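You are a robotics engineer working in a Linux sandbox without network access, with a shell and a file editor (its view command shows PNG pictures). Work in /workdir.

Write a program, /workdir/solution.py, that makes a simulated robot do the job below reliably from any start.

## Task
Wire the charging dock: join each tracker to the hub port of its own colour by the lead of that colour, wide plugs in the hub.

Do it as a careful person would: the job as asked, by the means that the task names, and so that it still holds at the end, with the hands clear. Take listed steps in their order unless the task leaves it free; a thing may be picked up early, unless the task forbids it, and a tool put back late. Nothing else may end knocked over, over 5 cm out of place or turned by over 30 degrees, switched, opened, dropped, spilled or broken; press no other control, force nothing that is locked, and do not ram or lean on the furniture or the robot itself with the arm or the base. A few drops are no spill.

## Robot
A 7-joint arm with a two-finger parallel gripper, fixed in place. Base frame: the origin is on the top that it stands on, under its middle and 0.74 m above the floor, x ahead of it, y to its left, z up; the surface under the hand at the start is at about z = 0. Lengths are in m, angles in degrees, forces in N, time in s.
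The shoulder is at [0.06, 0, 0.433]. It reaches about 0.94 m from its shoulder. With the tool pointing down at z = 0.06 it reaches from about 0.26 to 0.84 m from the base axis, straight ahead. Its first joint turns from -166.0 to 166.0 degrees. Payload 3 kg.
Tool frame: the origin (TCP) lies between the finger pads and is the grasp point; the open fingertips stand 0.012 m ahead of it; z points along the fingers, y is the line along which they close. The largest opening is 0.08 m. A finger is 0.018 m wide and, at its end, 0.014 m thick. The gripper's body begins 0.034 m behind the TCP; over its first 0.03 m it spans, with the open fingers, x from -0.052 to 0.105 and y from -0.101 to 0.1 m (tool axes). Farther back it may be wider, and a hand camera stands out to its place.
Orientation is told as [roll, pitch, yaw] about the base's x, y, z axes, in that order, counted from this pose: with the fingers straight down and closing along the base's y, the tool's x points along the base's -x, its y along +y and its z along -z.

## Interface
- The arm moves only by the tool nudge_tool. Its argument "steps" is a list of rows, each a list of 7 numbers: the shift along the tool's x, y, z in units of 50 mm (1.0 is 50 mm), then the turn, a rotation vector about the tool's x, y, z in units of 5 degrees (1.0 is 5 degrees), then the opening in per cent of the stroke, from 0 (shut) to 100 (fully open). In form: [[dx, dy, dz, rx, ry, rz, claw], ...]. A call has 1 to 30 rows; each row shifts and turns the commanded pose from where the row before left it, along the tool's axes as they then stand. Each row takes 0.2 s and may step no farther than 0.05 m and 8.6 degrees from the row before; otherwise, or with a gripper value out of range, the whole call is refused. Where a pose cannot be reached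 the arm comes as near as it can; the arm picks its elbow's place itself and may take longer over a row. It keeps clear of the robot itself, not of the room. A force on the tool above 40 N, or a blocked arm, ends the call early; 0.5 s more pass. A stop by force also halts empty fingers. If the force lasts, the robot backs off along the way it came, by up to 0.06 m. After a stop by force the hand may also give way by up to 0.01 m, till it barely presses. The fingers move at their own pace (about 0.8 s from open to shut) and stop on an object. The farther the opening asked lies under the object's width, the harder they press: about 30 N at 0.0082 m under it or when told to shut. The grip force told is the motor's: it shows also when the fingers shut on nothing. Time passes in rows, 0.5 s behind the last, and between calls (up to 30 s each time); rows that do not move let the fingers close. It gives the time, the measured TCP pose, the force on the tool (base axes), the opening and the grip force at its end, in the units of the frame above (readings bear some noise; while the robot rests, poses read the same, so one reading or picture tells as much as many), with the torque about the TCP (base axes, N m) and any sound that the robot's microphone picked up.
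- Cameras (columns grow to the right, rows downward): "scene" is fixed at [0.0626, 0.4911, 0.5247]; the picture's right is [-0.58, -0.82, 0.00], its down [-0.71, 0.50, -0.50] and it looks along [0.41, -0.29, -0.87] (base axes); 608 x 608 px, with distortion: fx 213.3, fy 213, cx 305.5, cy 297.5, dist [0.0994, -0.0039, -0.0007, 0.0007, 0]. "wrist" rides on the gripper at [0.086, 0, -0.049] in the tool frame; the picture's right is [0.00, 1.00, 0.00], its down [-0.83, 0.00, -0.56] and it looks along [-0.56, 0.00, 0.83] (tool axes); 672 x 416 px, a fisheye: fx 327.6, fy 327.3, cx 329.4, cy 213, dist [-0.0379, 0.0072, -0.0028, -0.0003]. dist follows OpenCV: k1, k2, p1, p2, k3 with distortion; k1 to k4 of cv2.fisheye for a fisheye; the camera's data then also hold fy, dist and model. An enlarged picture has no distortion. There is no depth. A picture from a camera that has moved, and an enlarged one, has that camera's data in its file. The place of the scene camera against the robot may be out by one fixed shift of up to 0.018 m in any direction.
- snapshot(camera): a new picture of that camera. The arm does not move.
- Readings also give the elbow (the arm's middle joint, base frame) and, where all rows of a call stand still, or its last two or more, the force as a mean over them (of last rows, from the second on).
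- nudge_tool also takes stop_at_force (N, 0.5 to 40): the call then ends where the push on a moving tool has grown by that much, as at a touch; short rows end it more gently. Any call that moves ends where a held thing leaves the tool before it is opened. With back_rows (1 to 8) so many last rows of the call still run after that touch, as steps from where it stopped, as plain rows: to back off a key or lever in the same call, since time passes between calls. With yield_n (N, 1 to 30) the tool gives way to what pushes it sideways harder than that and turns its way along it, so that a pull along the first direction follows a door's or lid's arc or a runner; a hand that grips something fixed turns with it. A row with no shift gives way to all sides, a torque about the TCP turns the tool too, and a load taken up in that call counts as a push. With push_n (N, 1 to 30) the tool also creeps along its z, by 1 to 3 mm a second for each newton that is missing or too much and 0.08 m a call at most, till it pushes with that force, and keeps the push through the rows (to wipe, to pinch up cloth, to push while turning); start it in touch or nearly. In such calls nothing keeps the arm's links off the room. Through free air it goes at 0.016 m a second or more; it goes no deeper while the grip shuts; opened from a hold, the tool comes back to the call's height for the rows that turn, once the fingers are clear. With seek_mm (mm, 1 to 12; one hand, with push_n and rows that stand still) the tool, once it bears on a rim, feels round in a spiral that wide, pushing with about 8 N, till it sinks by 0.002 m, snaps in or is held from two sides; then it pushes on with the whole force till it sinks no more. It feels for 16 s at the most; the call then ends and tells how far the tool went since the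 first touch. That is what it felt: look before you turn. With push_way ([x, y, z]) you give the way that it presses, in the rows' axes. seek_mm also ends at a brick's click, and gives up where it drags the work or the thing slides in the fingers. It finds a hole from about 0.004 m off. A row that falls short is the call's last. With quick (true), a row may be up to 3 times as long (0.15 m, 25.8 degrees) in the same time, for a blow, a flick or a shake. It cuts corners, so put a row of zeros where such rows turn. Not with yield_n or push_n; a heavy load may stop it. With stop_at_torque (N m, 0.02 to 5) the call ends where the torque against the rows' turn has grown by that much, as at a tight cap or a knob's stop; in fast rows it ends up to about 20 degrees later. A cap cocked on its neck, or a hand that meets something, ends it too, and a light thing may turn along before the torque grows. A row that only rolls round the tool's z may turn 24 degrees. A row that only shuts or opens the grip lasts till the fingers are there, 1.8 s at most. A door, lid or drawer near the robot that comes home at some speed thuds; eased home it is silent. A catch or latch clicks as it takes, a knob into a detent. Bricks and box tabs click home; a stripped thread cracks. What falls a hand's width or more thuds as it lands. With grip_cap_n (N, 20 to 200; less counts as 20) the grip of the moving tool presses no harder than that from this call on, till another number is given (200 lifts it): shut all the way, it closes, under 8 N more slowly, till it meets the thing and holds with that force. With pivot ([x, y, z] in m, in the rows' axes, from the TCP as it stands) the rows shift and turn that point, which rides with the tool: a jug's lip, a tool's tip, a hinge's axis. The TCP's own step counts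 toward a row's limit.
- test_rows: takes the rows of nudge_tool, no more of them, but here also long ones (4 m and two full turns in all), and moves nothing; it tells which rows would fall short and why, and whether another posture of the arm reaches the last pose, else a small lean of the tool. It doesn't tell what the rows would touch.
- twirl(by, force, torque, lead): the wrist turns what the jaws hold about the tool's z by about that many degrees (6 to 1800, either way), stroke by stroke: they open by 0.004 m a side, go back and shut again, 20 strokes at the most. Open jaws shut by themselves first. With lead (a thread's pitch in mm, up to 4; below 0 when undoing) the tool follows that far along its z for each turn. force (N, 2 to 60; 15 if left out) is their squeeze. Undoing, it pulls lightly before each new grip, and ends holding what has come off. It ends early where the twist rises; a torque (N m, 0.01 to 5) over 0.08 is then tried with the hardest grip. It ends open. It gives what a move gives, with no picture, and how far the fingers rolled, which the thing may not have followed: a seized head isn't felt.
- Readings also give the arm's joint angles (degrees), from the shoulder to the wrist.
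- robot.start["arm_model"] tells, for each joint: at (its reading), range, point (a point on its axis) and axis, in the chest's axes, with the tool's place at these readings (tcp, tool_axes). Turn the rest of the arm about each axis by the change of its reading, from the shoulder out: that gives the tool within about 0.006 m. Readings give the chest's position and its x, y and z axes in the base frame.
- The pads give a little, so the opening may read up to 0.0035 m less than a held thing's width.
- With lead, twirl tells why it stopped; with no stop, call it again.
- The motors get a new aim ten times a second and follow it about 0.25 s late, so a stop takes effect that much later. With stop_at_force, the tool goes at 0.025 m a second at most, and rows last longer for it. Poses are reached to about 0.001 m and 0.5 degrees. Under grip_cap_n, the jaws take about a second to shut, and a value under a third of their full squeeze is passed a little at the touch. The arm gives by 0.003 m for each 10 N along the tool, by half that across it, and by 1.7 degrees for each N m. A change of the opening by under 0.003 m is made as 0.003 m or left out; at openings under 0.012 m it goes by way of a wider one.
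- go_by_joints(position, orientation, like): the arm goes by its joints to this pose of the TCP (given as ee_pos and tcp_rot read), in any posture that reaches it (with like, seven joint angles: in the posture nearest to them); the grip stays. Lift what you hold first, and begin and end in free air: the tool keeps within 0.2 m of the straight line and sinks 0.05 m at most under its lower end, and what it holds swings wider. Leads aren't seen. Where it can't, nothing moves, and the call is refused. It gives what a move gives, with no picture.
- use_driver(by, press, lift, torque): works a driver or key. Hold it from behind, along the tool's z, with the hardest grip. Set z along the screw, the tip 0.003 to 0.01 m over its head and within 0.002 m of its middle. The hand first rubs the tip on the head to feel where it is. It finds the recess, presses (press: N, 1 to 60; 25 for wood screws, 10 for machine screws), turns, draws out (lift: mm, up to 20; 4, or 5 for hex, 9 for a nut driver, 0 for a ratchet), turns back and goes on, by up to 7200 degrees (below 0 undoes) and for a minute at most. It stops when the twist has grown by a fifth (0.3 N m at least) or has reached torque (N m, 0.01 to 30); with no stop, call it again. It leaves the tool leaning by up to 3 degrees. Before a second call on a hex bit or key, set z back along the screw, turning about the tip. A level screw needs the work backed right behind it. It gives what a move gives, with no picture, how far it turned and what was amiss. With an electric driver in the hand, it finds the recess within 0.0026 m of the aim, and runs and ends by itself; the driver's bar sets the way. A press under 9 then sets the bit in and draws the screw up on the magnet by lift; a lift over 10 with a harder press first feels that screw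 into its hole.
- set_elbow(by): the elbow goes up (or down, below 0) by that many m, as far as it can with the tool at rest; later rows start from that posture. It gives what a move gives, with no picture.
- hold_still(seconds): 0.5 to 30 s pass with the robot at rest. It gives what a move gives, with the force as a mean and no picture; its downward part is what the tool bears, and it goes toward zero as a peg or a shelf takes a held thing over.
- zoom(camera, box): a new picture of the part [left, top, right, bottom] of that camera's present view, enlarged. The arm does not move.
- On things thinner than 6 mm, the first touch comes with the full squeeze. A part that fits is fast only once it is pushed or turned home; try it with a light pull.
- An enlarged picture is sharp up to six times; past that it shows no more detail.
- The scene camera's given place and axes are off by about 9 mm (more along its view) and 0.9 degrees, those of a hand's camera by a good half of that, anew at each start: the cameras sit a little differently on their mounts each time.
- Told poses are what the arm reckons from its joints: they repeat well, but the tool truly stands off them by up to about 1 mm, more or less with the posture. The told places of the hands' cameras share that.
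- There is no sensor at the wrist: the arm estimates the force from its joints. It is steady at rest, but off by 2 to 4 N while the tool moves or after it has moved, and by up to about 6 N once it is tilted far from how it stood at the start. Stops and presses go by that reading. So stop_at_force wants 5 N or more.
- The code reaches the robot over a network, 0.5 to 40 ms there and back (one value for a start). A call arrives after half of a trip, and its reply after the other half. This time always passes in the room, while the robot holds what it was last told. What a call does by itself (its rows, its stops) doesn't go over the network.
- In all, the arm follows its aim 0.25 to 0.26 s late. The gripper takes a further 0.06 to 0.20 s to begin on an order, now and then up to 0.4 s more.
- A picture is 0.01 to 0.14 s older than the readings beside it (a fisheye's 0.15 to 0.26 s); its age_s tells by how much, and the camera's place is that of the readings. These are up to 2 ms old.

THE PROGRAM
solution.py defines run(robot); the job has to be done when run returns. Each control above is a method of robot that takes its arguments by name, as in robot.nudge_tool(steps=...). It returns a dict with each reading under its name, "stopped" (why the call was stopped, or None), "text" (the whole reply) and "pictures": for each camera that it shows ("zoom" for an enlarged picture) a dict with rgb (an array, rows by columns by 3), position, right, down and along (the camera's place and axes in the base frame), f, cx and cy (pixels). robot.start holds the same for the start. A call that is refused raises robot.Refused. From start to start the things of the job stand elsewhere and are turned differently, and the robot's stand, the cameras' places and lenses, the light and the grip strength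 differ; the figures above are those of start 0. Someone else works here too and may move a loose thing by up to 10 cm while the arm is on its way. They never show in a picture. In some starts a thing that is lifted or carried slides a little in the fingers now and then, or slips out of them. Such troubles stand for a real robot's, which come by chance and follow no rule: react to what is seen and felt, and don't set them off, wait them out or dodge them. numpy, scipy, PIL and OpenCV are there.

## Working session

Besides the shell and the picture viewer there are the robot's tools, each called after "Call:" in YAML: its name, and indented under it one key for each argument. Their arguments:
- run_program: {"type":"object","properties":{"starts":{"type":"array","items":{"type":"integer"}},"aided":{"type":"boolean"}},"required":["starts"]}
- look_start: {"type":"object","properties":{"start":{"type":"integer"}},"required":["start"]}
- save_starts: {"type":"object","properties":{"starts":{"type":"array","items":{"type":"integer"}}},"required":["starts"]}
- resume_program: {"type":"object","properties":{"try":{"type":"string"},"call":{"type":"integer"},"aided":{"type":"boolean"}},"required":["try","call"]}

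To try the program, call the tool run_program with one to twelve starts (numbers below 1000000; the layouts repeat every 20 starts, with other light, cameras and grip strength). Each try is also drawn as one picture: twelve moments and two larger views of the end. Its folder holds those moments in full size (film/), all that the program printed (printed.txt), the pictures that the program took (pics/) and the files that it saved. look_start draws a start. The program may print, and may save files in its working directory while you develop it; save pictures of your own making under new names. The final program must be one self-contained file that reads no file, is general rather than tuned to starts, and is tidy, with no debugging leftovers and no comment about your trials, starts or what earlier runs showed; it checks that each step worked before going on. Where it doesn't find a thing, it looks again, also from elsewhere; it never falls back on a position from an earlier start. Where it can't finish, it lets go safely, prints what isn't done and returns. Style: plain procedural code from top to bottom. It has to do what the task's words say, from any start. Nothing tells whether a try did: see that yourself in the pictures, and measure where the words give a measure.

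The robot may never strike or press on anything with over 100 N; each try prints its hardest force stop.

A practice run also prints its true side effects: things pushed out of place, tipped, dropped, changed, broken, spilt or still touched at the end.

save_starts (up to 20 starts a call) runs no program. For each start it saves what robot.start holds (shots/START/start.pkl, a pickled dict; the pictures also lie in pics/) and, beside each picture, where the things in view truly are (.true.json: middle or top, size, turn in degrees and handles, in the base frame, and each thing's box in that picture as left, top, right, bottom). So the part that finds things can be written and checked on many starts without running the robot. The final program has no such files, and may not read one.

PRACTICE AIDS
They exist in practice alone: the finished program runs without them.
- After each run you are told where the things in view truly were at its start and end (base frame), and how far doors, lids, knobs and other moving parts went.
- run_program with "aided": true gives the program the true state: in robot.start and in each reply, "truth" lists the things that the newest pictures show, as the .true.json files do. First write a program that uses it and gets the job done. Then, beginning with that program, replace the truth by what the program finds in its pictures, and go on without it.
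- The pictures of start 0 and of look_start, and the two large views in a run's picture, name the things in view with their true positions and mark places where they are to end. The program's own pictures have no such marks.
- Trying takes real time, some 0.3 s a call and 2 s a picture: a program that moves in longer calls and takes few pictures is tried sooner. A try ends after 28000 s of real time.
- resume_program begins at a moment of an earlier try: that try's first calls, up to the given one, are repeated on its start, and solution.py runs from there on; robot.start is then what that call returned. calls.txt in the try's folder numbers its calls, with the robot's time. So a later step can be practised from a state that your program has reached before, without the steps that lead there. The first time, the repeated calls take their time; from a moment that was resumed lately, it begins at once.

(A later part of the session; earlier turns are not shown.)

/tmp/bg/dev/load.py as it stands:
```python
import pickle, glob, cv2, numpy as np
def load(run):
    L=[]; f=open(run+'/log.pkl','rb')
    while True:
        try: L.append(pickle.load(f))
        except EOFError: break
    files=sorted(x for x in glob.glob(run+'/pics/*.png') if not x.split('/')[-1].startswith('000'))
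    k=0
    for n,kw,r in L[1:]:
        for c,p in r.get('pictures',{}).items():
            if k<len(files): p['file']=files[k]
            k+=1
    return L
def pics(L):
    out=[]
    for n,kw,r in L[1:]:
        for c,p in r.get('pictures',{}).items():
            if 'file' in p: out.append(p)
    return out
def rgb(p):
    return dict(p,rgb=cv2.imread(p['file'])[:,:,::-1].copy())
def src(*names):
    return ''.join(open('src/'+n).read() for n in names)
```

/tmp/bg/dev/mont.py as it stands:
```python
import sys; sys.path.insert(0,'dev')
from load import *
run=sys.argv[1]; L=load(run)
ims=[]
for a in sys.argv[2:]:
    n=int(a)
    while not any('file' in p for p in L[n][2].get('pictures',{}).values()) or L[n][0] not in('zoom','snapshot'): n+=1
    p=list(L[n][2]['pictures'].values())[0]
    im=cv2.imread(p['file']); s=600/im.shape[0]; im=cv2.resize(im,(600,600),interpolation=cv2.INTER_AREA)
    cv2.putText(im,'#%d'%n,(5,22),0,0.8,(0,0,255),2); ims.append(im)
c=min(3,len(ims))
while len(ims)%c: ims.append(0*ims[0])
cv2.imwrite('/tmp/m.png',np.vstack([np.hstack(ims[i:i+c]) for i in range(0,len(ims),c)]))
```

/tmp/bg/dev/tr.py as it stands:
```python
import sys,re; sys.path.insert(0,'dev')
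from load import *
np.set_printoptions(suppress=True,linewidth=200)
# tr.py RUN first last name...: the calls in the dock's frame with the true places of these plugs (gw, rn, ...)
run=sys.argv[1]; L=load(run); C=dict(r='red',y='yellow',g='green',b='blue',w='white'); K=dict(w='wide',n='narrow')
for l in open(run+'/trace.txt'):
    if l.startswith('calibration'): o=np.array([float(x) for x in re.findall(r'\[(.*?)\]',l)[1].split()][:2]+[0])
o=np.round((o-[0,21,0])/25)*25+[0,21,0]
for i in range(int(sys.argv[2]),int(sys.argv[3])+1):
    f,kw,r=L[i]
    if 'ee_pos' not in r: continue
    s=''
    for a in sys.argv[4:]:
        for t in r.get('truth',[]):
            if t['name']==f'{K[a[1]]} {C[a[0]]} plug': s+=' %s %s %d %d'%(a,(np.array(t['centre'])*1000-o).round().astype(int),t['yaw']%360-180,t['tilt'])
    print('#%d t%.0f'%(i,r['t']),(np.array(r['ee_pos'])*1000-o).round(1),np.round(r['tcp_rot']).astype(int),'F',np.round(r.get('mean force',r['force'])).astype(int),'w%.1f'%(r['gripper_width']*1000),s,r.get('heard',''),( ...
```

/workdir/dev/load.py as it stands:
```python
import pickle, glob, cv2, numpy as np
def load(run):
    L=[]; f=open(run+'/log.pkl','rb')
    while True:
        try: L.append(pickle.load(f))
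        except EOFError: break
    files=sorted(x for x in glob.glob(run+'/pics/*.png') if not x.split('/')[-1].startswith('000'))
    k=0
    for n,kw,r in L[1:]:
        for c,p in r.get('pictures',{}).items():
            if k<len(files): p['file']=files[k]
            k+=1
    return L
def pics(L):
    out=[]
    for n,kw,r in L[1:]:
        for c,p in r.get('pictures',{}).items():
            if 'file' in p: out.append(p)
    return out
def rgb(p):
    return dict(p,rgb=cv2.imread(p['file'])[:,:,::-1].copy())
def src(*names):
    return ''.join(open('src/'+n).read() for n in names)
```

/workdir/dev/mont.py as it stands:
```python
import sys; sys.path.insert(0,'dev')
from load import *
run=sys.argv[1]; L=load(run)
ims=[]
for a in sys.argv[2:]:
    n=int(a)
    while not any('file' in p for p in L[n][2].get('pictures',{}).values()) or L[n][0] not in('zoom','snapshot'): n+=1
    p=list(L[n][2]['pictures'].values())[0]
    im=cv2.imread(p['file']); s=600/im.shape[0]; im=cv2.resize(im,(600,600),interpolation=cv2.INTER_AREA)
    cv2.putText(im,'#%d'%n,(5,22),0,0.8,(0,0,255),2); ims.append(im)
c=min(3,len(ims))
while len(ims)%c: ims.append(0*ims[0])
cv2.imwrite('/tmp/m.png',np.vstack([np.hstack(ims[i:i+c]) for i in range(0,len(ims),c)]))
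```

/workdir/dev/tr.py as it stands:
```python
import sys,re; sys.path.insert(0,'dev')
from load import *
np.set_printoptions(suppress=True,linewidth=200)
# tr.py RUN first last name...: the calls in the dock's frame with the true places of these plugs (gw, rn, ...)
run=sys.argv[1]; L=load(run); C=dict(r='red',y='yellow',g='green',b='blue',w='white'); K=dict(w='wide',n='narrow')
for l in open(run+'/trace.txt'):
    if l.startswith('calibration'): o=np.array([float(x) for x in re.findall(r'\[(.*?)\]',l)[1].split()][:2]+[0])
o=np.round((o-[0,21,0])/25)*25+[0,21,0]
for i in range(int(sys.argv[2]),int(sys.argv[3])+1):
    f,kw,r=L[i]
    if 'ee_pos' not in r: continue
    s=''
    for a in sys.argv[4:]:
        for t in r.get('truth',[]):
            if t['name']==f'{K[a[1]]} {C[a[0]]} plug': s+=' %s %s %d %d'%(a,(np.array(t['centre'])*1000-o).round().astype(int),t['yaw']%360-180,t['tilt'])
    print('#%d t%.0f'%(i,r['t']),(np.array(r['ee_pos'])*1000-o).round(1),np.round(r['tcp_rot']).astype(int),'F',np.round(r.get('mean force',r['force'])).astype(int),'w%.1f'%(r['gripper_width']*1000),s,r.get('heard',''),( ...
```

View /tmp/m.png

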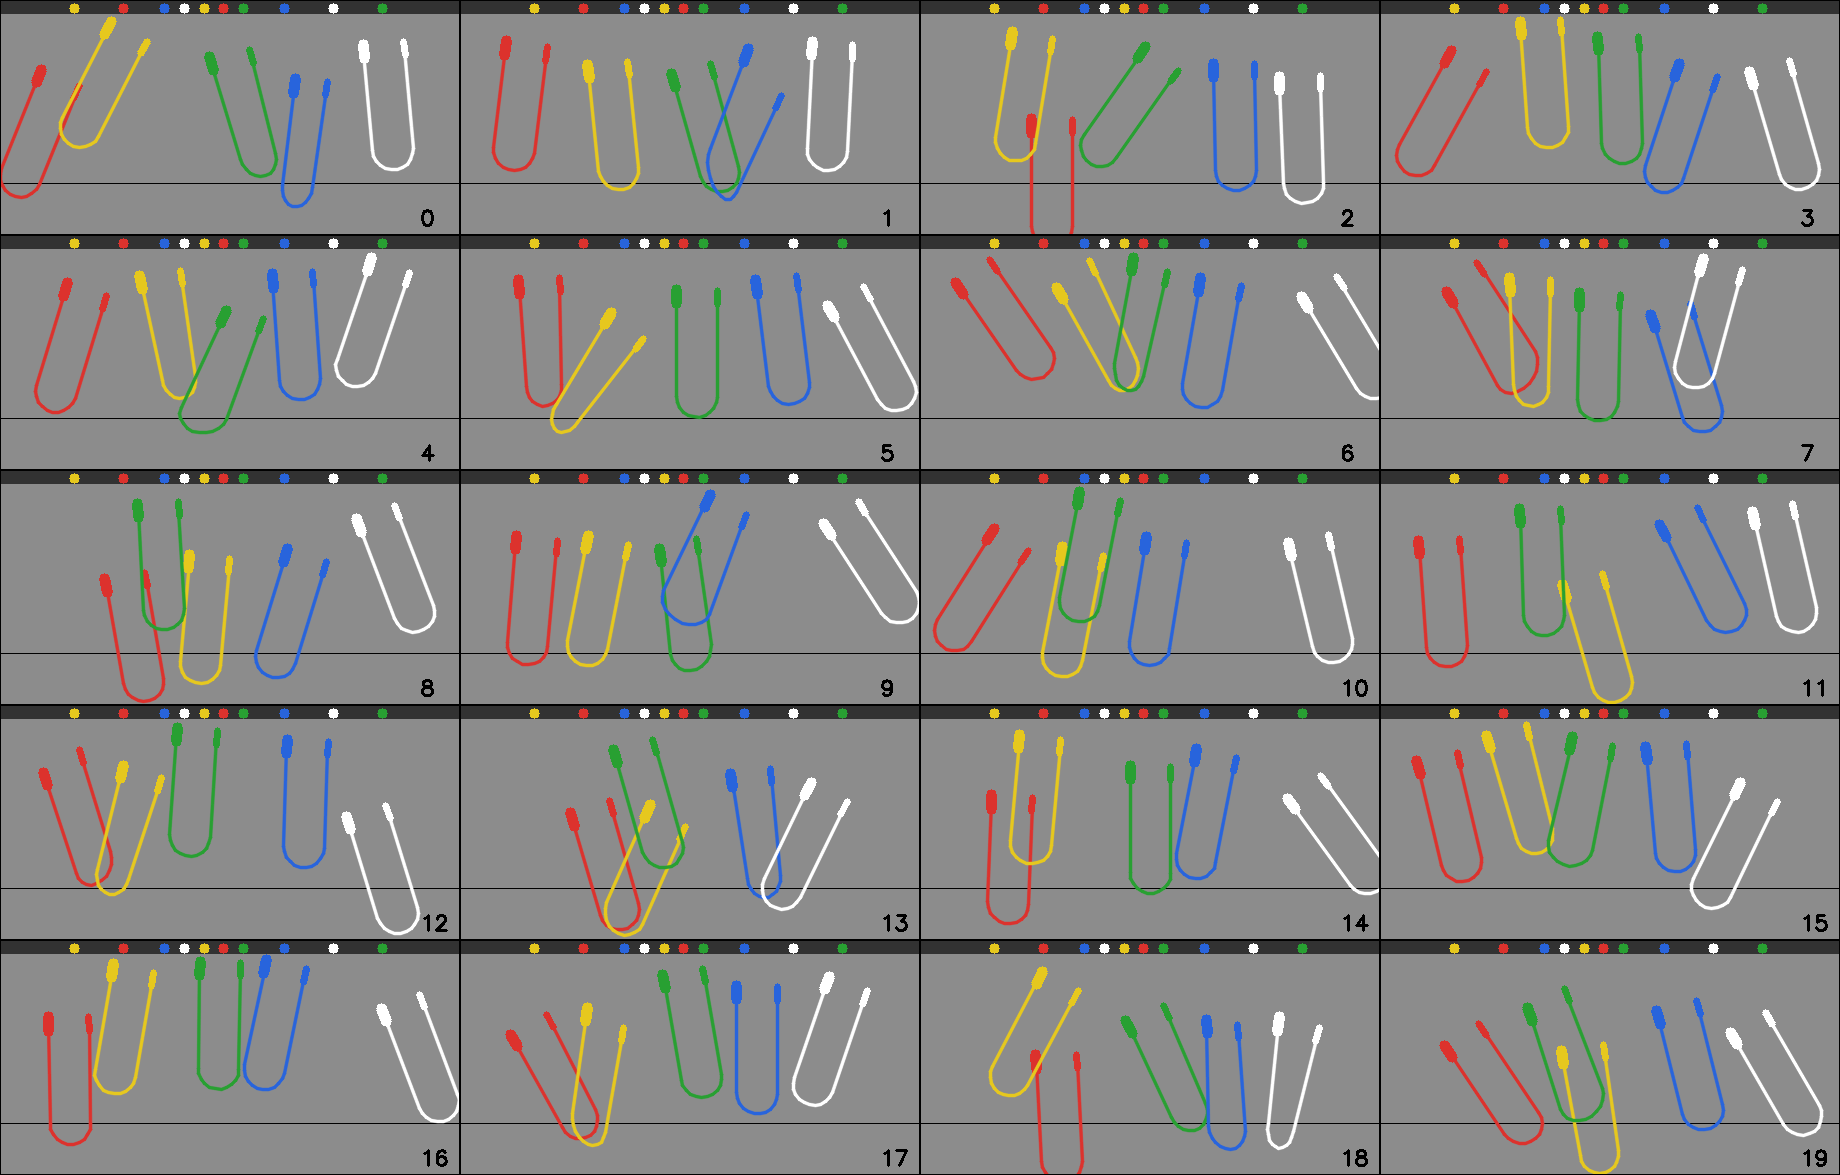

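```bash
cd /workdir && python3 dev/mont.py runs/022_start102 223 328 346 360 377 388 394 396 420; python3 dev/tr.py runs/022_start102 346 428 rn | cut -c1-150
```

```text
#348 t578 [127.2  27.2  56.1] [ 11   7 114] F [0 1 0] w27.0  rn [118  32  12] 34 62  
#349 t581 [126.2  26.5  19.4] [ 11   7 114] F [ 0 -1  4] w26.7  rn [118  30  11] 27 67  row 8: the force on the tool changed by as much a
#350 t582 [116.8  36.8  19.4] [ 11   7 114] F [ 1 -3  3] w27.0  rn [111  39  11] 36 72  
#351 t583 [117.   37.2  19.3] [ 11   7 114] F [ 1 -1  2] w11.5  rn [111  46  10] 23 75  
#352 t585 [117.2  61.9  89.5] [ 0  7 90] F [ 0  0 -1] w11.5  rn [117  72  80] 0 75  
#355 t587 [ 98.1 106.6  56.2] [  0   7 107] F [0 0 0] w11.5  rn [ 95 117  47] 17 74  
#356 t589 [ 98.4 106.1  19.9] [  0   7 107] F [ 0 -1  1] w11.5  rn [ 95 116  11] 17 74  
#357 t595 [ 98.3 106.   19.3] [  0   7 107] F [-1 -1  1] w22.3  rn [ 99 117  12] 9 71  
#358 t597 [ 97.2 107.5  88.6] [  0   7 107] F [0 1 0] w22.3  rn [101 100  13] 16 56  
#359 t598 [ 92.4 172.  122. ] [ 0 32 90] F [ 1  0 -1] w22.3  rn [101 100  13] 16 56  
#362 t603 [106.9  85.5  56.7] [  0  25 111] F [0 1 0] w18.3  rn [101 100  13] 16 56  
#363 t605 [106.8  85.   14.7] [  0  25 111] F [ 0 -1  4] w18.3  rn [101  98  13] 14 56  
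#364 t606 [106.4  86.7  14.9] [  0  25 111] F [0 1 3] w18.6  rn [100 101  13] 16 56  row 3: the force on the tool changed by as much a
#365 t607 [106.5  86.8  14.9] [  0  25 111] F [0 1 2] w11.5  rn [101 102  12] 22 56  
#366 t610 [ 94.9 116.8  26.3] [  0  25 111] F [ 1  0 -2] w11.5  rn [ 89 132  24] 22 56  
#367 t612 [117.9  64.   88.2] [ 0 25 90] F [0 4 0] w11.5  rn [118  81  86] 1 56  
#370 t614 [124.4  68.3  56.4] [  0  25 124] F [ 0  2 -1] w11.5  rn [115  82  54] 35 56  
#371 t616 [125.4  68.   14.7] [  0  25 124] F [0 1 1] w11.5  rn [116  82  12] 35 56  
#372 t617 [125.4  68.   14.8] [  0  25 124] F [1 1 0] w21.4  rn [109  85  12] 40 65  
#373 t619 [123.5  68.5  88.7] [  0  25 124] F [ 0  2 -2] w21.4  rn [109  85  12] 40 65  
#374 t621 [114.7 141.3 130.4] [ 0 23 90] F [ 1  1 -1] w21.4  rn [109  85  12] 40 65  
#376 t623 [ 91.3 153.9 125.9] [ 0 28 90] F [ 1  1 -1] w21.4  rn [109  85  12] 40 65  
#379 t628 [120.9  68.9  56.4] [  0   7 112] F [0 1 0] w18.6  rn [109  85  12] 40 65  
#380 t630 [120.6  68.7  13.4] [  0   7 112] F [0 1 0] w18.6  rn [109  85  12] 40 65  
#381 t631 [120.6  68.7  13.3] [  0   7 112] F [-1  0  1] w10.9  rn [110  87  12] 32 63  
#383 t633 [ 75.2 102.9  57.5] [  0   7 107] F [ 0  1 -1] w10.9  rn [ 67 122  56] 27 63  
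#384 t636 [ 74.9 103.7  16.1] [  0   7 107] F [0 0 3] w10.9  rn [ 66 123  15] 27 63  row 9: the force on the tool changed by as much a
#385 t637 [ 74.7 103.7  16.3] [  0   7 107] F [0 1 2] w21.7  rn [ 79 136  10] -7 76  
#386 t639 [ 74.7 104.6  88.9] [  0   7 107] F [ 0  1 -1] w22.0  rn [ 80 125   9] 5 85  
#387 t640 [ 62.  191.6 122.5] [ 0 32 90] F [ 2  1 -2] w22.0  rn [ 80 125   9] 5 85  
#390 t646 [ 86.3 112.   56.3] [ 0 35 27] F [0 1 1] w18.0  rn [ 80 125   9] 5 85  
#391 t648 [ 86.8 112.5  24.9] [ 0 35 27] F [2 0 2] w17.7  rn [ 84 126   6] 6 90  row 9: the force on the tool changed by as much a
#392 t650 [ 86.7 112.5  89.7] [ 0 35 27] F [2 0 0] w18.0  rn [ 81 124   8] 6 86  
#393 t652 [-32.8 177.  187.7] [ 0 26 90] F [1 0 0] w18.0  rn [ 81 124   8] 6 86  
#396 t657 [137.4 191.6 122.2] [ 0 32 90] F [ 1  1 -1] w18.0  rn [ 81 124   8] 6 86  
#398 t662 [ 83.2 136.6  56.2] [  0   7 -58] F [0 1 1] w18.0  rn [ 81 124   8] 6 86  
#399 t664 [ 83.  137.   26.8] [  0   7 -58] F [1 0 1] w18.0  rn [ 81 124   8] 6 86  
#400 t665 [ 83.  136.9  26.9] [  0   7 -58] F [1 0 1] w0.0  rn [ 83 126   7] 5 90  
#401 t666 [ 83.  136.8  26.7] [  0   7 -58] F [1 0 1] w18.0  rn [ 81 124   8] 6 88  
#402 t667 [ 83.1 137.   89.7] [  0   7 -58] F [-1  1  0] w18.0  rn [ 81 124   8] 6 88  
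#403 t672 [ 75.7 194.8 122.1] [ 0 32 90] F [ 1  1 -2] w18.0  rn [ 81 124   8] 6 88  
#406 t677 [ 79.8 108.7  56.4] [ 0  7 26] F [-1  0  1] w18.0  rn [ 81 124   8] 6 88  
#407 t680 [ 80.3 109.1  23.5] [ 0  7 26] F [ 0 -1  2] w18.0  rn [ 85 125   6] 7 90  row 9: the force on the tool changed by as much a
#408 t681 [ 79.6 107.9  89.1] [ 0  7 26] F [ 0  0 -1] w18.0  rn [ 82 123   8] 8 88  
#409 t683 [-33.8 177.4 187.2] [ 0 26 90] F [1 2 0] w18.0  rn [ 82 123   8] 8 88  
#412 t688 [138.  191.2 122.7] [ 0 32 90] F [ 1  1 -1] w18.0  rn [ 82 123   8] 8 88  
#414 t693 [ 85.8 133.7  57. ] [  0  20 -58] F [ 0 -1  1] w18.0  rn [ 82 123   8] 8 88  
#415 t695 [ 86.7 133.   24.7] [  0  20 -58] F [-1  0  3] w18.0  rn [ 84 123   7] 9 90  
#416 t696 [ 86.6 133.1  23.8] [  0  20 -58] F [-1  0  3] w0.0  rn [ 83 124   5] 4 90  
#417 t697 [ 86.6 133.1  24. ] [  0  20 -58] F [-1  0  2] w18.0  rn [ 80 122   5] 3 90  
#418 t699 [ 85.9 133.1  89.4] [  0  20 -58] F [0 0 0] w18.0  rn [ 81 122   8] 6 88  
#419 t703 [ 77.2 194.3 122.6] [ 0 32 90] F [ 1  1 -1] w18.0  rn [ 81 122   8] 6 88  
#422 t709 [ 61.2 113.2  56.8] [ 0 14  6] F [1 0 0] w18.0  rn [ 81 122   8] 6 88  
#423 t712 [ 62.  113.6  16.7] [ 0 14  6] F [0 0 5] w18.0  rn [ 82 119   8] 13 88  row 9: the force on the tool changed by as much a
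#424 t713 [ 72.1 113.6  16.5] [ 0 14  6] F [-5 -3  6] w18.3  rn [ 90 119   7] 24 90  row 5: the force on the tool changed by as much a
#425 t714 [ 71.3 112.1  16.3] [ 0 14  5] F [-5 -5  8] w0.0  rn [ 89 125   9] 20 86  
#426 t716 [ 69.3 111.5  17.3] [ 0 14  5] F [1 0 1] w18.0  rn [ 86 118   7] 22 90  
#427 t718 [ 72.4 113.1  88.6] [ 0 14  5] F [ 0  0 -1] w18.0  rn [ 86 117   8] 24 90  
#428 t721 [ -0.2 150.9 180.5] [ 0 30 90] F [ 2  1 -3] w18.0  rn [ 86 117   8] 24 90  
```

View /tmp/m.png

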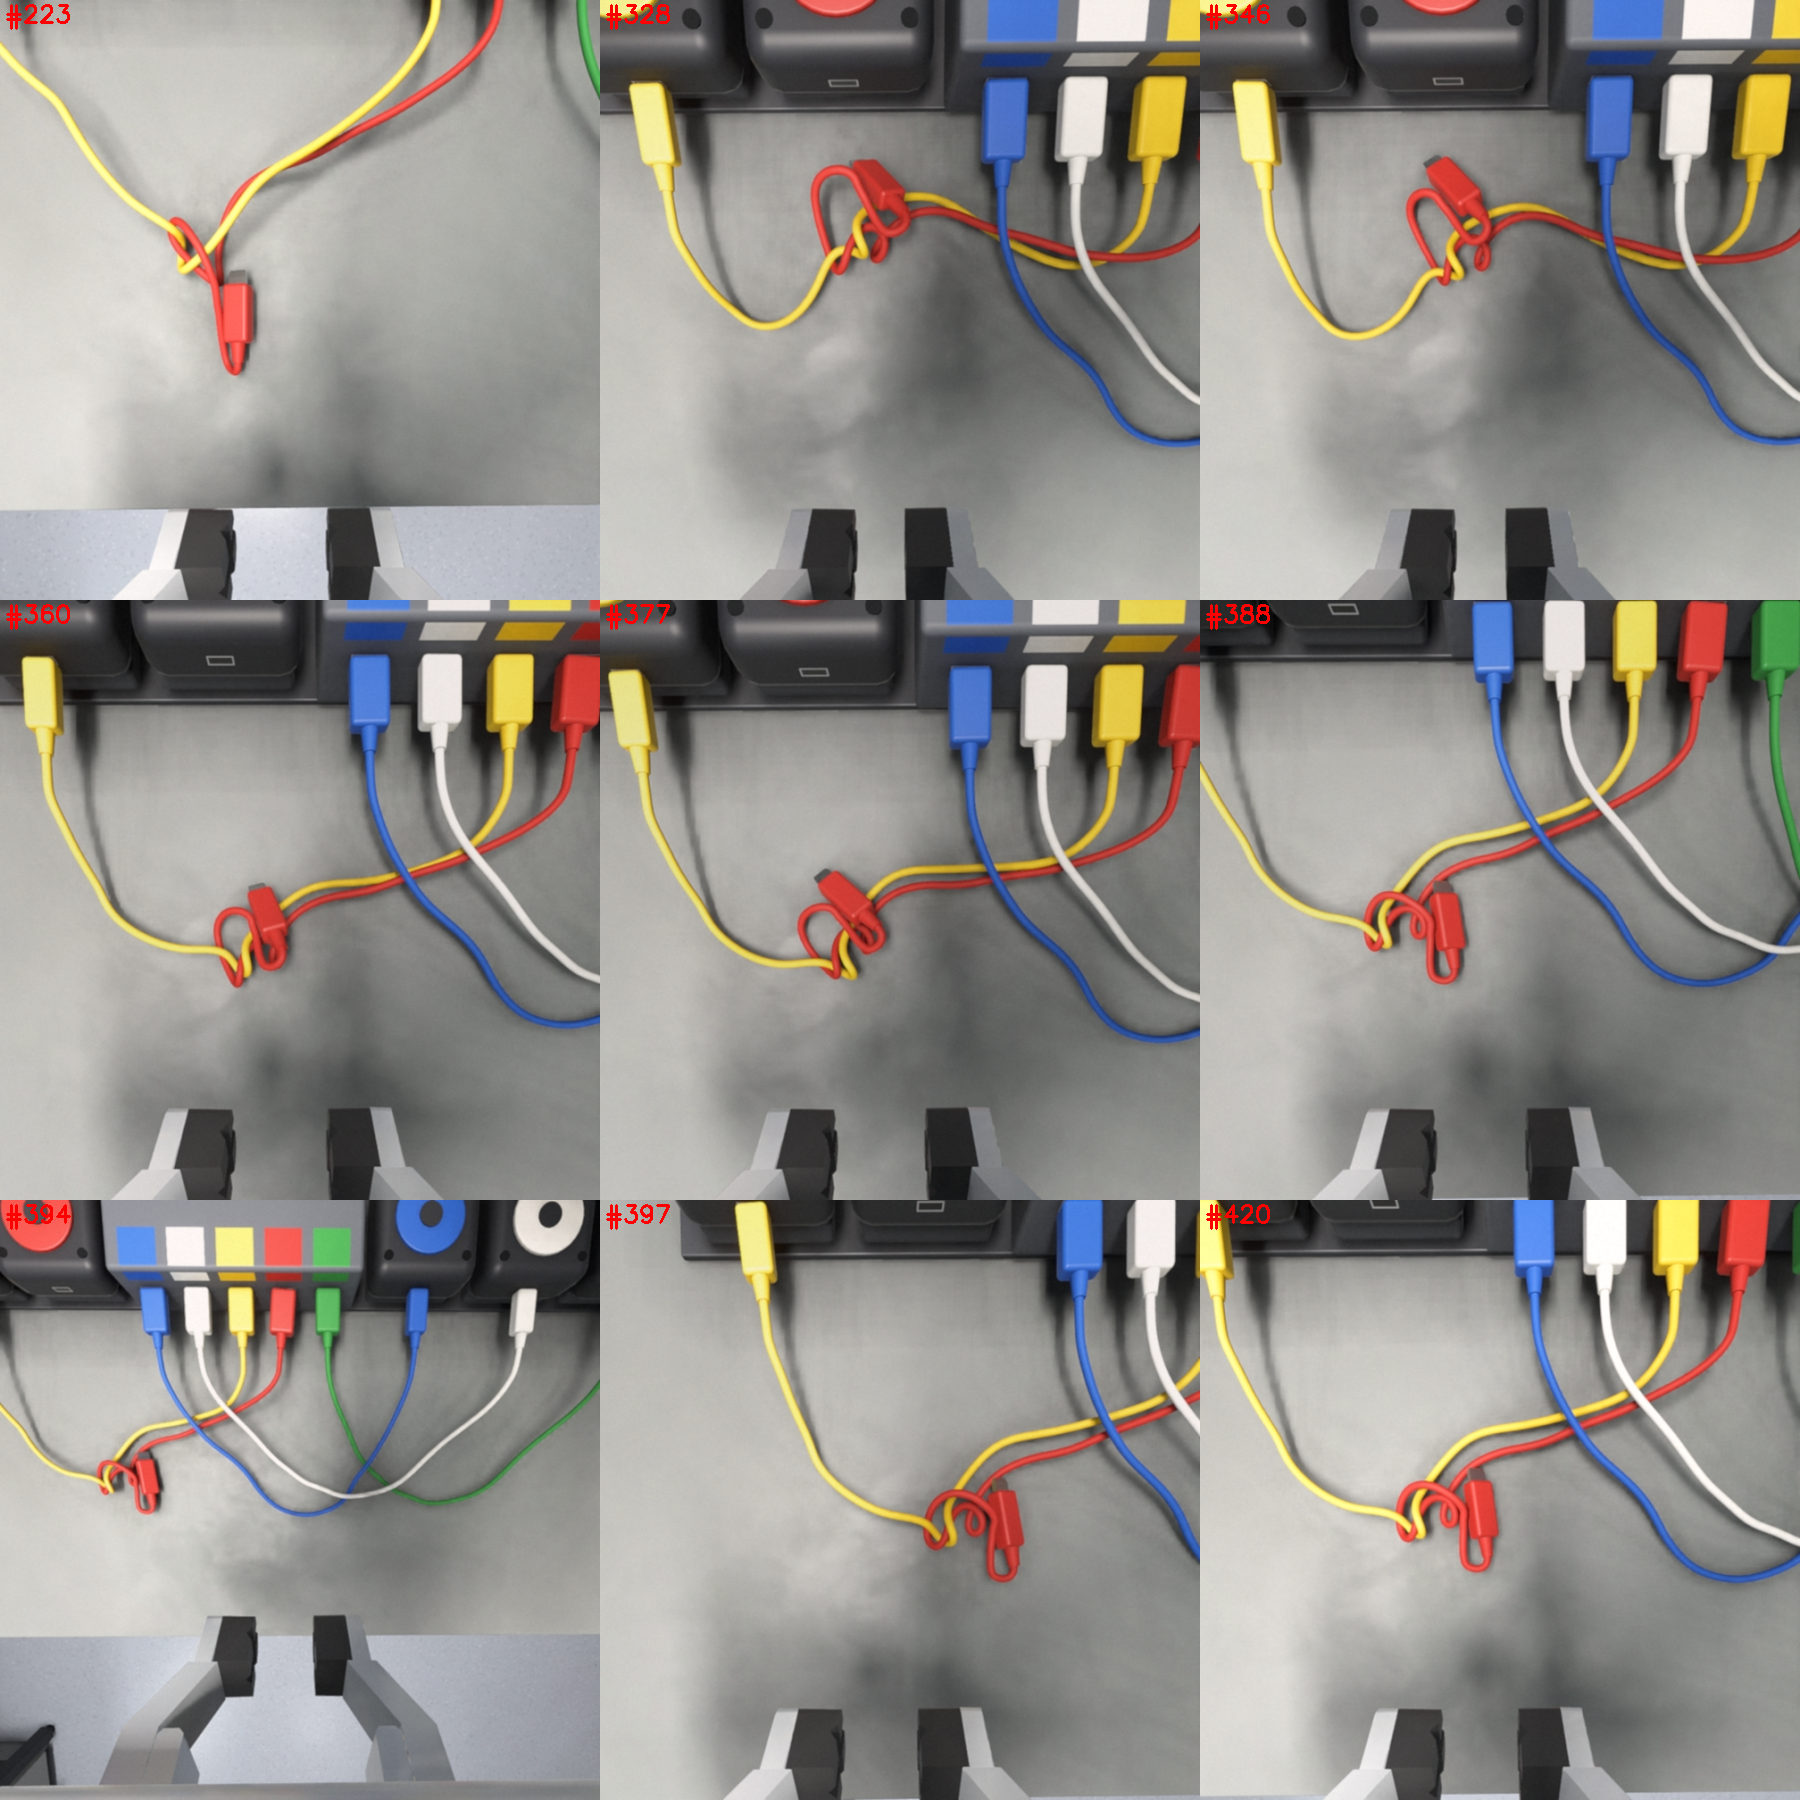

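```bash
cd /workdir; ls; wc -l src/*.py; cat dev/mk.sh; cat src/a_base.py src/b_arm.py
```

```text
MUJOCO_LOG.TXT
__pycache__
dev
pics
runs
shots
solution.py
src
start0
  152 src/a_base.py
  120 src/b_arm.py
  214 src/c_dock.py
  203 src/d_plugs.py
  215 src/e_bench.py
  230 src/f_grip.py
  375 src/g_run.py
 1509 total
#!/bin/bash
cd /workdir; cat src/[a-z]_*.py "$@" dev/harness.py > solution.py; python3 -m py_compile solution.py && wc -l solution.py
"""Wire the charging dock: each lead joins the hub port and the tracker of its colour."""
import functools
import itertools

import cv2
import numpy as np
from scipy import ndimage
from scipy.optimize import least_squares, linear_sum_assignment
from scipy.spatial.transform import Rotation

UP = np.array([0.0, 0.0, 1.0])
COLOURS = ("red", "yellow", "green", "blue", "white")
HUES = {"red": 3.0, "yellow": 52.0, "green": 125.0, "blue": 217.0}

# The dock's build, in its own frame: x along it, y out of the ports' face, z up from the bench.
HUB_PITCH = 0.029
HUB_TOP = 0.0562
LABEL_WIDTH = 0.0222
TOP_LABEL_Y = (-0.0019, -0.0226)
FRONT_LABEL_Z = (0.0448, 0.0532)
PORT_Z = 0.034
RIMS = {"wide": (0.0139, 0.0063), "narrow": (0.0097, 0.0043)}
FIRST_TRACKER, TRACKER_PITCH = 0.118, 0.072

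# The plugs' build: the body's width and thickness, the tip's lead on the body's middle, and where that middle rests.
BODY = {"wide": (0.0158, 0.009), "narrow": (0.0118, 0.009), "on edge": (0.009, 0.013)}
TIP = {"wide": 0.0225, "narrow": 0.020}
SHOULDER = -0.013
COLLAR_HOLD = SHOULDER - 0.0106
COLLAR_END = -0.0225
LYING_Z = 0.0045
SEATED_Y = 0.0147
CORD_LENGTH, CORD_STEP = 0.34, 0.004

# Once the dock is measured, all places are told in its frame. WAY leads into the ports.
WAY = np.array([0.0, -1.0, 0.0])
WAY_YAW = -np.pi / 2
NOSE_UP = np.cross(WAY, UP)
CARRY_Z = 0.09
MAP_CORNER, MAP_CELL, MAP_SHAPE = np.array([-0.42, 0.0]), 0.001, (300, 840)

# How much it matters to catch a bit of a loose cord, of a plug, or of a cord that is plugged in.
LOOSE, THICK, TIED = 0.24, 0.48, 0.6
MOST_TRIES, MOST_RESEATS, MOST_STEPS = 20, 9, 160

# The robot's build: the corner of the plate that it stands on, and its hand in the tool frame.
PLATE_CORNER = np.array([0.156, 0.221, 0.101])
FINGERTIP = 0.012
CAMERA_AT = np.array([0.0855, 0.0, -0.0495])
FINGER_THICKNESS = 0.014
TOOL_DOWN = np.diag([-1.0, 1.0, -1.0])


def unit(v):
    return v / (np.linalg.norm(v, axis=-1, keepdims=True) + 1e-12)


def spin(rotvec):
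    return Rotation.from_rotvec(rotvec).as_matrix()


def heading(angle):
    return np.array([np.cos(angle), np.sin(angle), 0.0])


def angle_between(a, b):
    return np.degrees(np.linalg.norm(Rotation.from_matrix(a.T @ b).as_rotvec()))


# ---------------------------------------------------------------- cameras

def make_view(picture, mount=None):
    """A picture with its camera; mount holds the shift, turn and focal error found by calibration."""
    view = dict(picture)
    view["told_axes"] = Rotation.from_matrix(np.array([picture[k] for k in ("right", "down", "along")]).T).as_matrix()
    return mounted(view, np.zeros(7) if mount is None else mount)


def mounted(view, mount):
    told = view["told_axes"]
    return dict(view, axes=told @ spin(mount[3:6]), centre=view["position"] + told @ mount[:3],
                focal=view["f"] * (1 + mount[6]))


def lens_radius(view, tangent):
    """Distance from the picture's middle, in focal lengths, of a ray that has this tangent."""
    k = view.get("dist")
    if k is None:
        return tangent
    if view["model"] == "fisheye":
        a = np.arctan(tangent)
        return a * np.polyval([k[3], k[2], k[1], k[0], 1.0], a * a)
    return tangent * np.polyval([k[1], k[0], 1.0], tangent * tangent)


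def project(view, points):
    q = (points - view["centre"]) @ view["axes"]
    xy = q[..., :2] / np.maximum(q[..., 2:], 1e-3)
    if view.get("dist") is not None:
        r = np.linalg.norm(xy, axis=-1, keepdims=True) + 1e-9
        xy = xy * lens_radius(view, r) / r
    return xy * view["focal"] + [view["cx"], view["cy"]]


def rays(view, pixels):
    xy = (np.asarray(pixels, float) - [view["cx"], view["cy"]]) / view["focal"]
    if view.get("dist") is not None:
        tangents = np.tan(np.linspace(0, 1.3 if view["model"] == "fisheye" else 1.15, 400))
        r = np.linalg.norm(xy, axis=-1, keepdims=True) + 1e-9
        xy = xy * np.interp(r, lens_radius(view, tangents), tangents) / r
    return np.concatenate([xy, np.ones_like(xy[..., :1])], -1) @ view["axes"].T


def on_level(view, pixels, z):
    d = rays(view, pixels)
    return view["centre"] + d * (z - view["centre"][2]) / np.minimum(d[..., 2:], -1e-3)


def in_picture(view, pixels, margin=4):
    rows, columns = view["rgb"].shape[:2]
    return (pixels.min(-1) > margin) & (pixels[..., 0] < columns - margin) & (pixels[..., 1] < rows - margin)


def sample(image, pixels):
    """The picture's values at pixels of any shape (..., 2)."""
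    flat = pixels.reshape(-1, 2).astype(np.float32)
    padded = np.resize(flat, (len(flat) // 1024 + 1, 1024, 2))
    values = cv2.remap(image, padded[..., 0], padded[..., 1], cv2.INTER_LINEAR, borderMode=cv2.BORDER_REPLICATE)
    return values.reshape(-1, *image.shape[2:])[:len(flat)].reshape(pixels.shape[:-1] + image.shape[2:])


def balanced(rgb):
    """The picture without its colour cast, as floats. What was burnt out stays white."""
    image = rgb.astype(np.float32)
    some = image[::6, ::6].reshape(-1, 3)
    top = some.max(1)
    grey = some[(top > 50) & (top < 250) & (some.min(1) > 0.65 * top)]
    if len(grey) > 50:
        cast = np.median(grey / grey.mean(1, keepdims=True), axis=0)
        image = np.minimum(image * (cast.max() / cast), 255)
    return image


def hue_and_strength(image):
    """The hue and saturation of a balanced picture. Yellow pales where red and green are both burnt out, so there it counts double."""
    hue, strength, value = cv2.split(cv2.cvtColor(image, cv2.COLOR_RGB2HSV))
    burnt = np.clip((image[..., :2].min(-1) - 240) / 12, 0, 1)
    return hue, np.maximum(strength, np.minimum(strength * (1 + burnt), 0.45)) * np.clip(value / 40, 0, 1)


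def near_hue(hue, colour):
    return np.abs((hue - HUES[colour] + 180) % 360 - 180) < 24


# ---------------------------------------------------------------- the arm

def tool_axes(way, tilt, roll=0.0):
    """Fingers leaning by tilt degrees from straight down toward the level direction way, camera ahead, rolled about way."""
    t = np.radians(tilt)
    x, z = way * np.cos(t) + UP * np.sin(t), way * np.sin(t) - UP * np.cos(t)
    return spin(way * np.radians(roll)) @ np.array([x, np.cross(z, x), z]).T


def bearing(axes):
    """How far the hand is turned from facing along WAY. The wrist's end stops lie near half a turn."""
    return np.arctan2(axes[0, 0], -axes[1, 0])


def tcp_of(tip, axes):
    """The TCP's place with the fingertips' middle at tip."""
    return tip - FINGERTIP * axes[:, 2]


def note(arm, reply):
    """Keep the readings of a reply, in the frame that the arm works in."""
    arm["reply"] = reply
    arm["pos"] = (np.array(reply["ee_pos"], float) - arm["origin"]) @ arm["frame"]
    arm["axes"] = arm["frame"].T @ Rotation.from_euler("xyz", reply["tcp_rot"], degrees=True).as_matrix() @ TOOL_DOWN
    arm["width"] = reply["gripper_width"]
    arm["popped"] |= "pop" in str(reply.get("heard", ""))
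    if reply["stopped"] or "aim" not in arm:
        arm["aim"], arm["aim_axes"] = arm["pos"], arm["axes"]
    return reply


def work_from(arm, origin, frame):
    """Leave the base frame for one with this origin and these axes."""
    arm["aim"], arm["aim_axes"] = (arm["aim"] - origin) @ frame, frame.T @ arm["aim_axes"]
    arm["origin"], arm["frame"] = origin, frame
    note(arm, arm["reply"])


def leg(pos=None, axes=None, opening=None, step=0.045, rows=1):
    """One stretch of a move; what is left out stays as it is."""
    return pos, axes, opening, step, rows


def rows_of(arm, legs, most_turn):
    """The rows that run these legs, and the commanded pose and opening after each."""
    rows, aims = [], []
    pos, axes, opening = arm["aim"], arm["aim_axes"], arm["opening"]
    for to, to_axes, to_opening, step, least in legs:
        to, to_axes = pos if to is None else to, axes if to_axes is None else to_axes
        opening = opening if to_opening is None else to_opening
        halfway = [((pos + to) / 2, tool_axes(WAY, 14))] if abs(bearing(to_axes) - bearing(axes)) > 3 else []
        for end, end_axes in halfway + [(to, to_axes)]:
            turn = Rotation.from_matrix(axes.T @ end_axes).as_rotvec()
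            count = int(np.ceil(max(least, np.linalg.norm(end - pos) / step, np.degrees(np.linalg.norm(turn)) / most_turn)))
            shift = (end - pos) / count
            for _ in range(count):
                rows.append(np.r_[axes.T @ shift / 0.05, np.degrees(turn) / count / 5, opening / 0.0008].tolist())
                pos, axes = pos + shift, axes @ spin(turn / count)
                aims.append((pos, axes, opening))
    return rows, aims


def in_reach(arm, *poses):
    """Whether the arm could pass through these poses in turn."""
    if any(abs(bearing(axes)) > 2.8 for _, axes in poses):
        return False
    rows, _ = rows_of(arm, [leg(pos, axes, step=1.0) for pos, axes in poses], 60)
    return "every row is in reach" in arm["robot"].test_rows(steps=rows)["text"]


def move(arm, *legs, **options):
    """Run the legs, in as few calls as may be. False where the arm was stopped."""
    rows, aims = rows_of(arm, legs, 8.3)
    arm["heard"] = ""
    for first in range(0, len(rows), 30):
        arm["aim"], arm["aim_axes"], arm["opening"] = aims[min(first + 30, len(rows)) - 1]
        reply = note(arm, arm["robot"].nudge_tool(steps=rows[first:first + 30], **options))
        arm["heard"] += str(reply.get("heard", ""))
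        if reply["stopped"]:
            return False
    return True


def fly(arm, *legs):
    """A move that ends in free air, where the measured pose has to agree with the commanded one."""
    done = move(arm, *legs)
    arrived = np.linalg.norm(arm["pos"] - arm["aim"]) < 0.004 and angle_between(arm["axes"], arm["aim_axes"]) < 2.5
    share = 0.6 if arrived else 1.0
    arm["aim"] = arm["aim"] + share * (arm["pos"] - arm["aim"])
    arm["aim_axes"] = arm["aim_axes"] @ spin(share * Rotation.from_matrix(arm["aim_axes"].T @ arm["axes"]).as_rotvec())
    return done and arrived


def above(pos, z=CARRY_Z):
    return np.array([pos[0], pos[1], z])


def rise(arm):
    """The legs, if any, that bring the hand straight up to where it may travel."""
    return [leg(above(arm["aim"]), step=0.025)] if arm["aim"][2] < CARRY_Z - 0.01 else []


def look(arm, size=None, middle=(330, 208)):
    """A picture from the hand: the whole of it, or a square of that size enlarged."""
    if size is None:
        picture = arm["robot"].snapshot(camera="wrist")["pictures"]["wrist"]
    else:
        left, top = int(np.clip(middle[0] - size / 2, 0, 672 - size)), int(np.clip(middle[1] - size / 2, 0, 416 - size))
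        picture = arm["robot"].zoom(camera="wrist", box=[left, top, left + size, top + size])["pictures"]["zoom"]
    view = make_view(picture, arm["mount"])
    return dict(view, centre=(view["centre"] - arm["origin"]) @ arm["frame"], axes=arm["frame"].T @ view["axes"],
                tool=arm["pos"], tool_axes=arm["axes"])


def camera_to(arm, place, way, tilt):
    """Bring the hand's camera to that place and let the arm come to rest."""
    axes = tool_axes(way, tilt)
    return fly(arm, *rise(arm), leg(place - axes @ CAMERA_AT, axes), leg())
```

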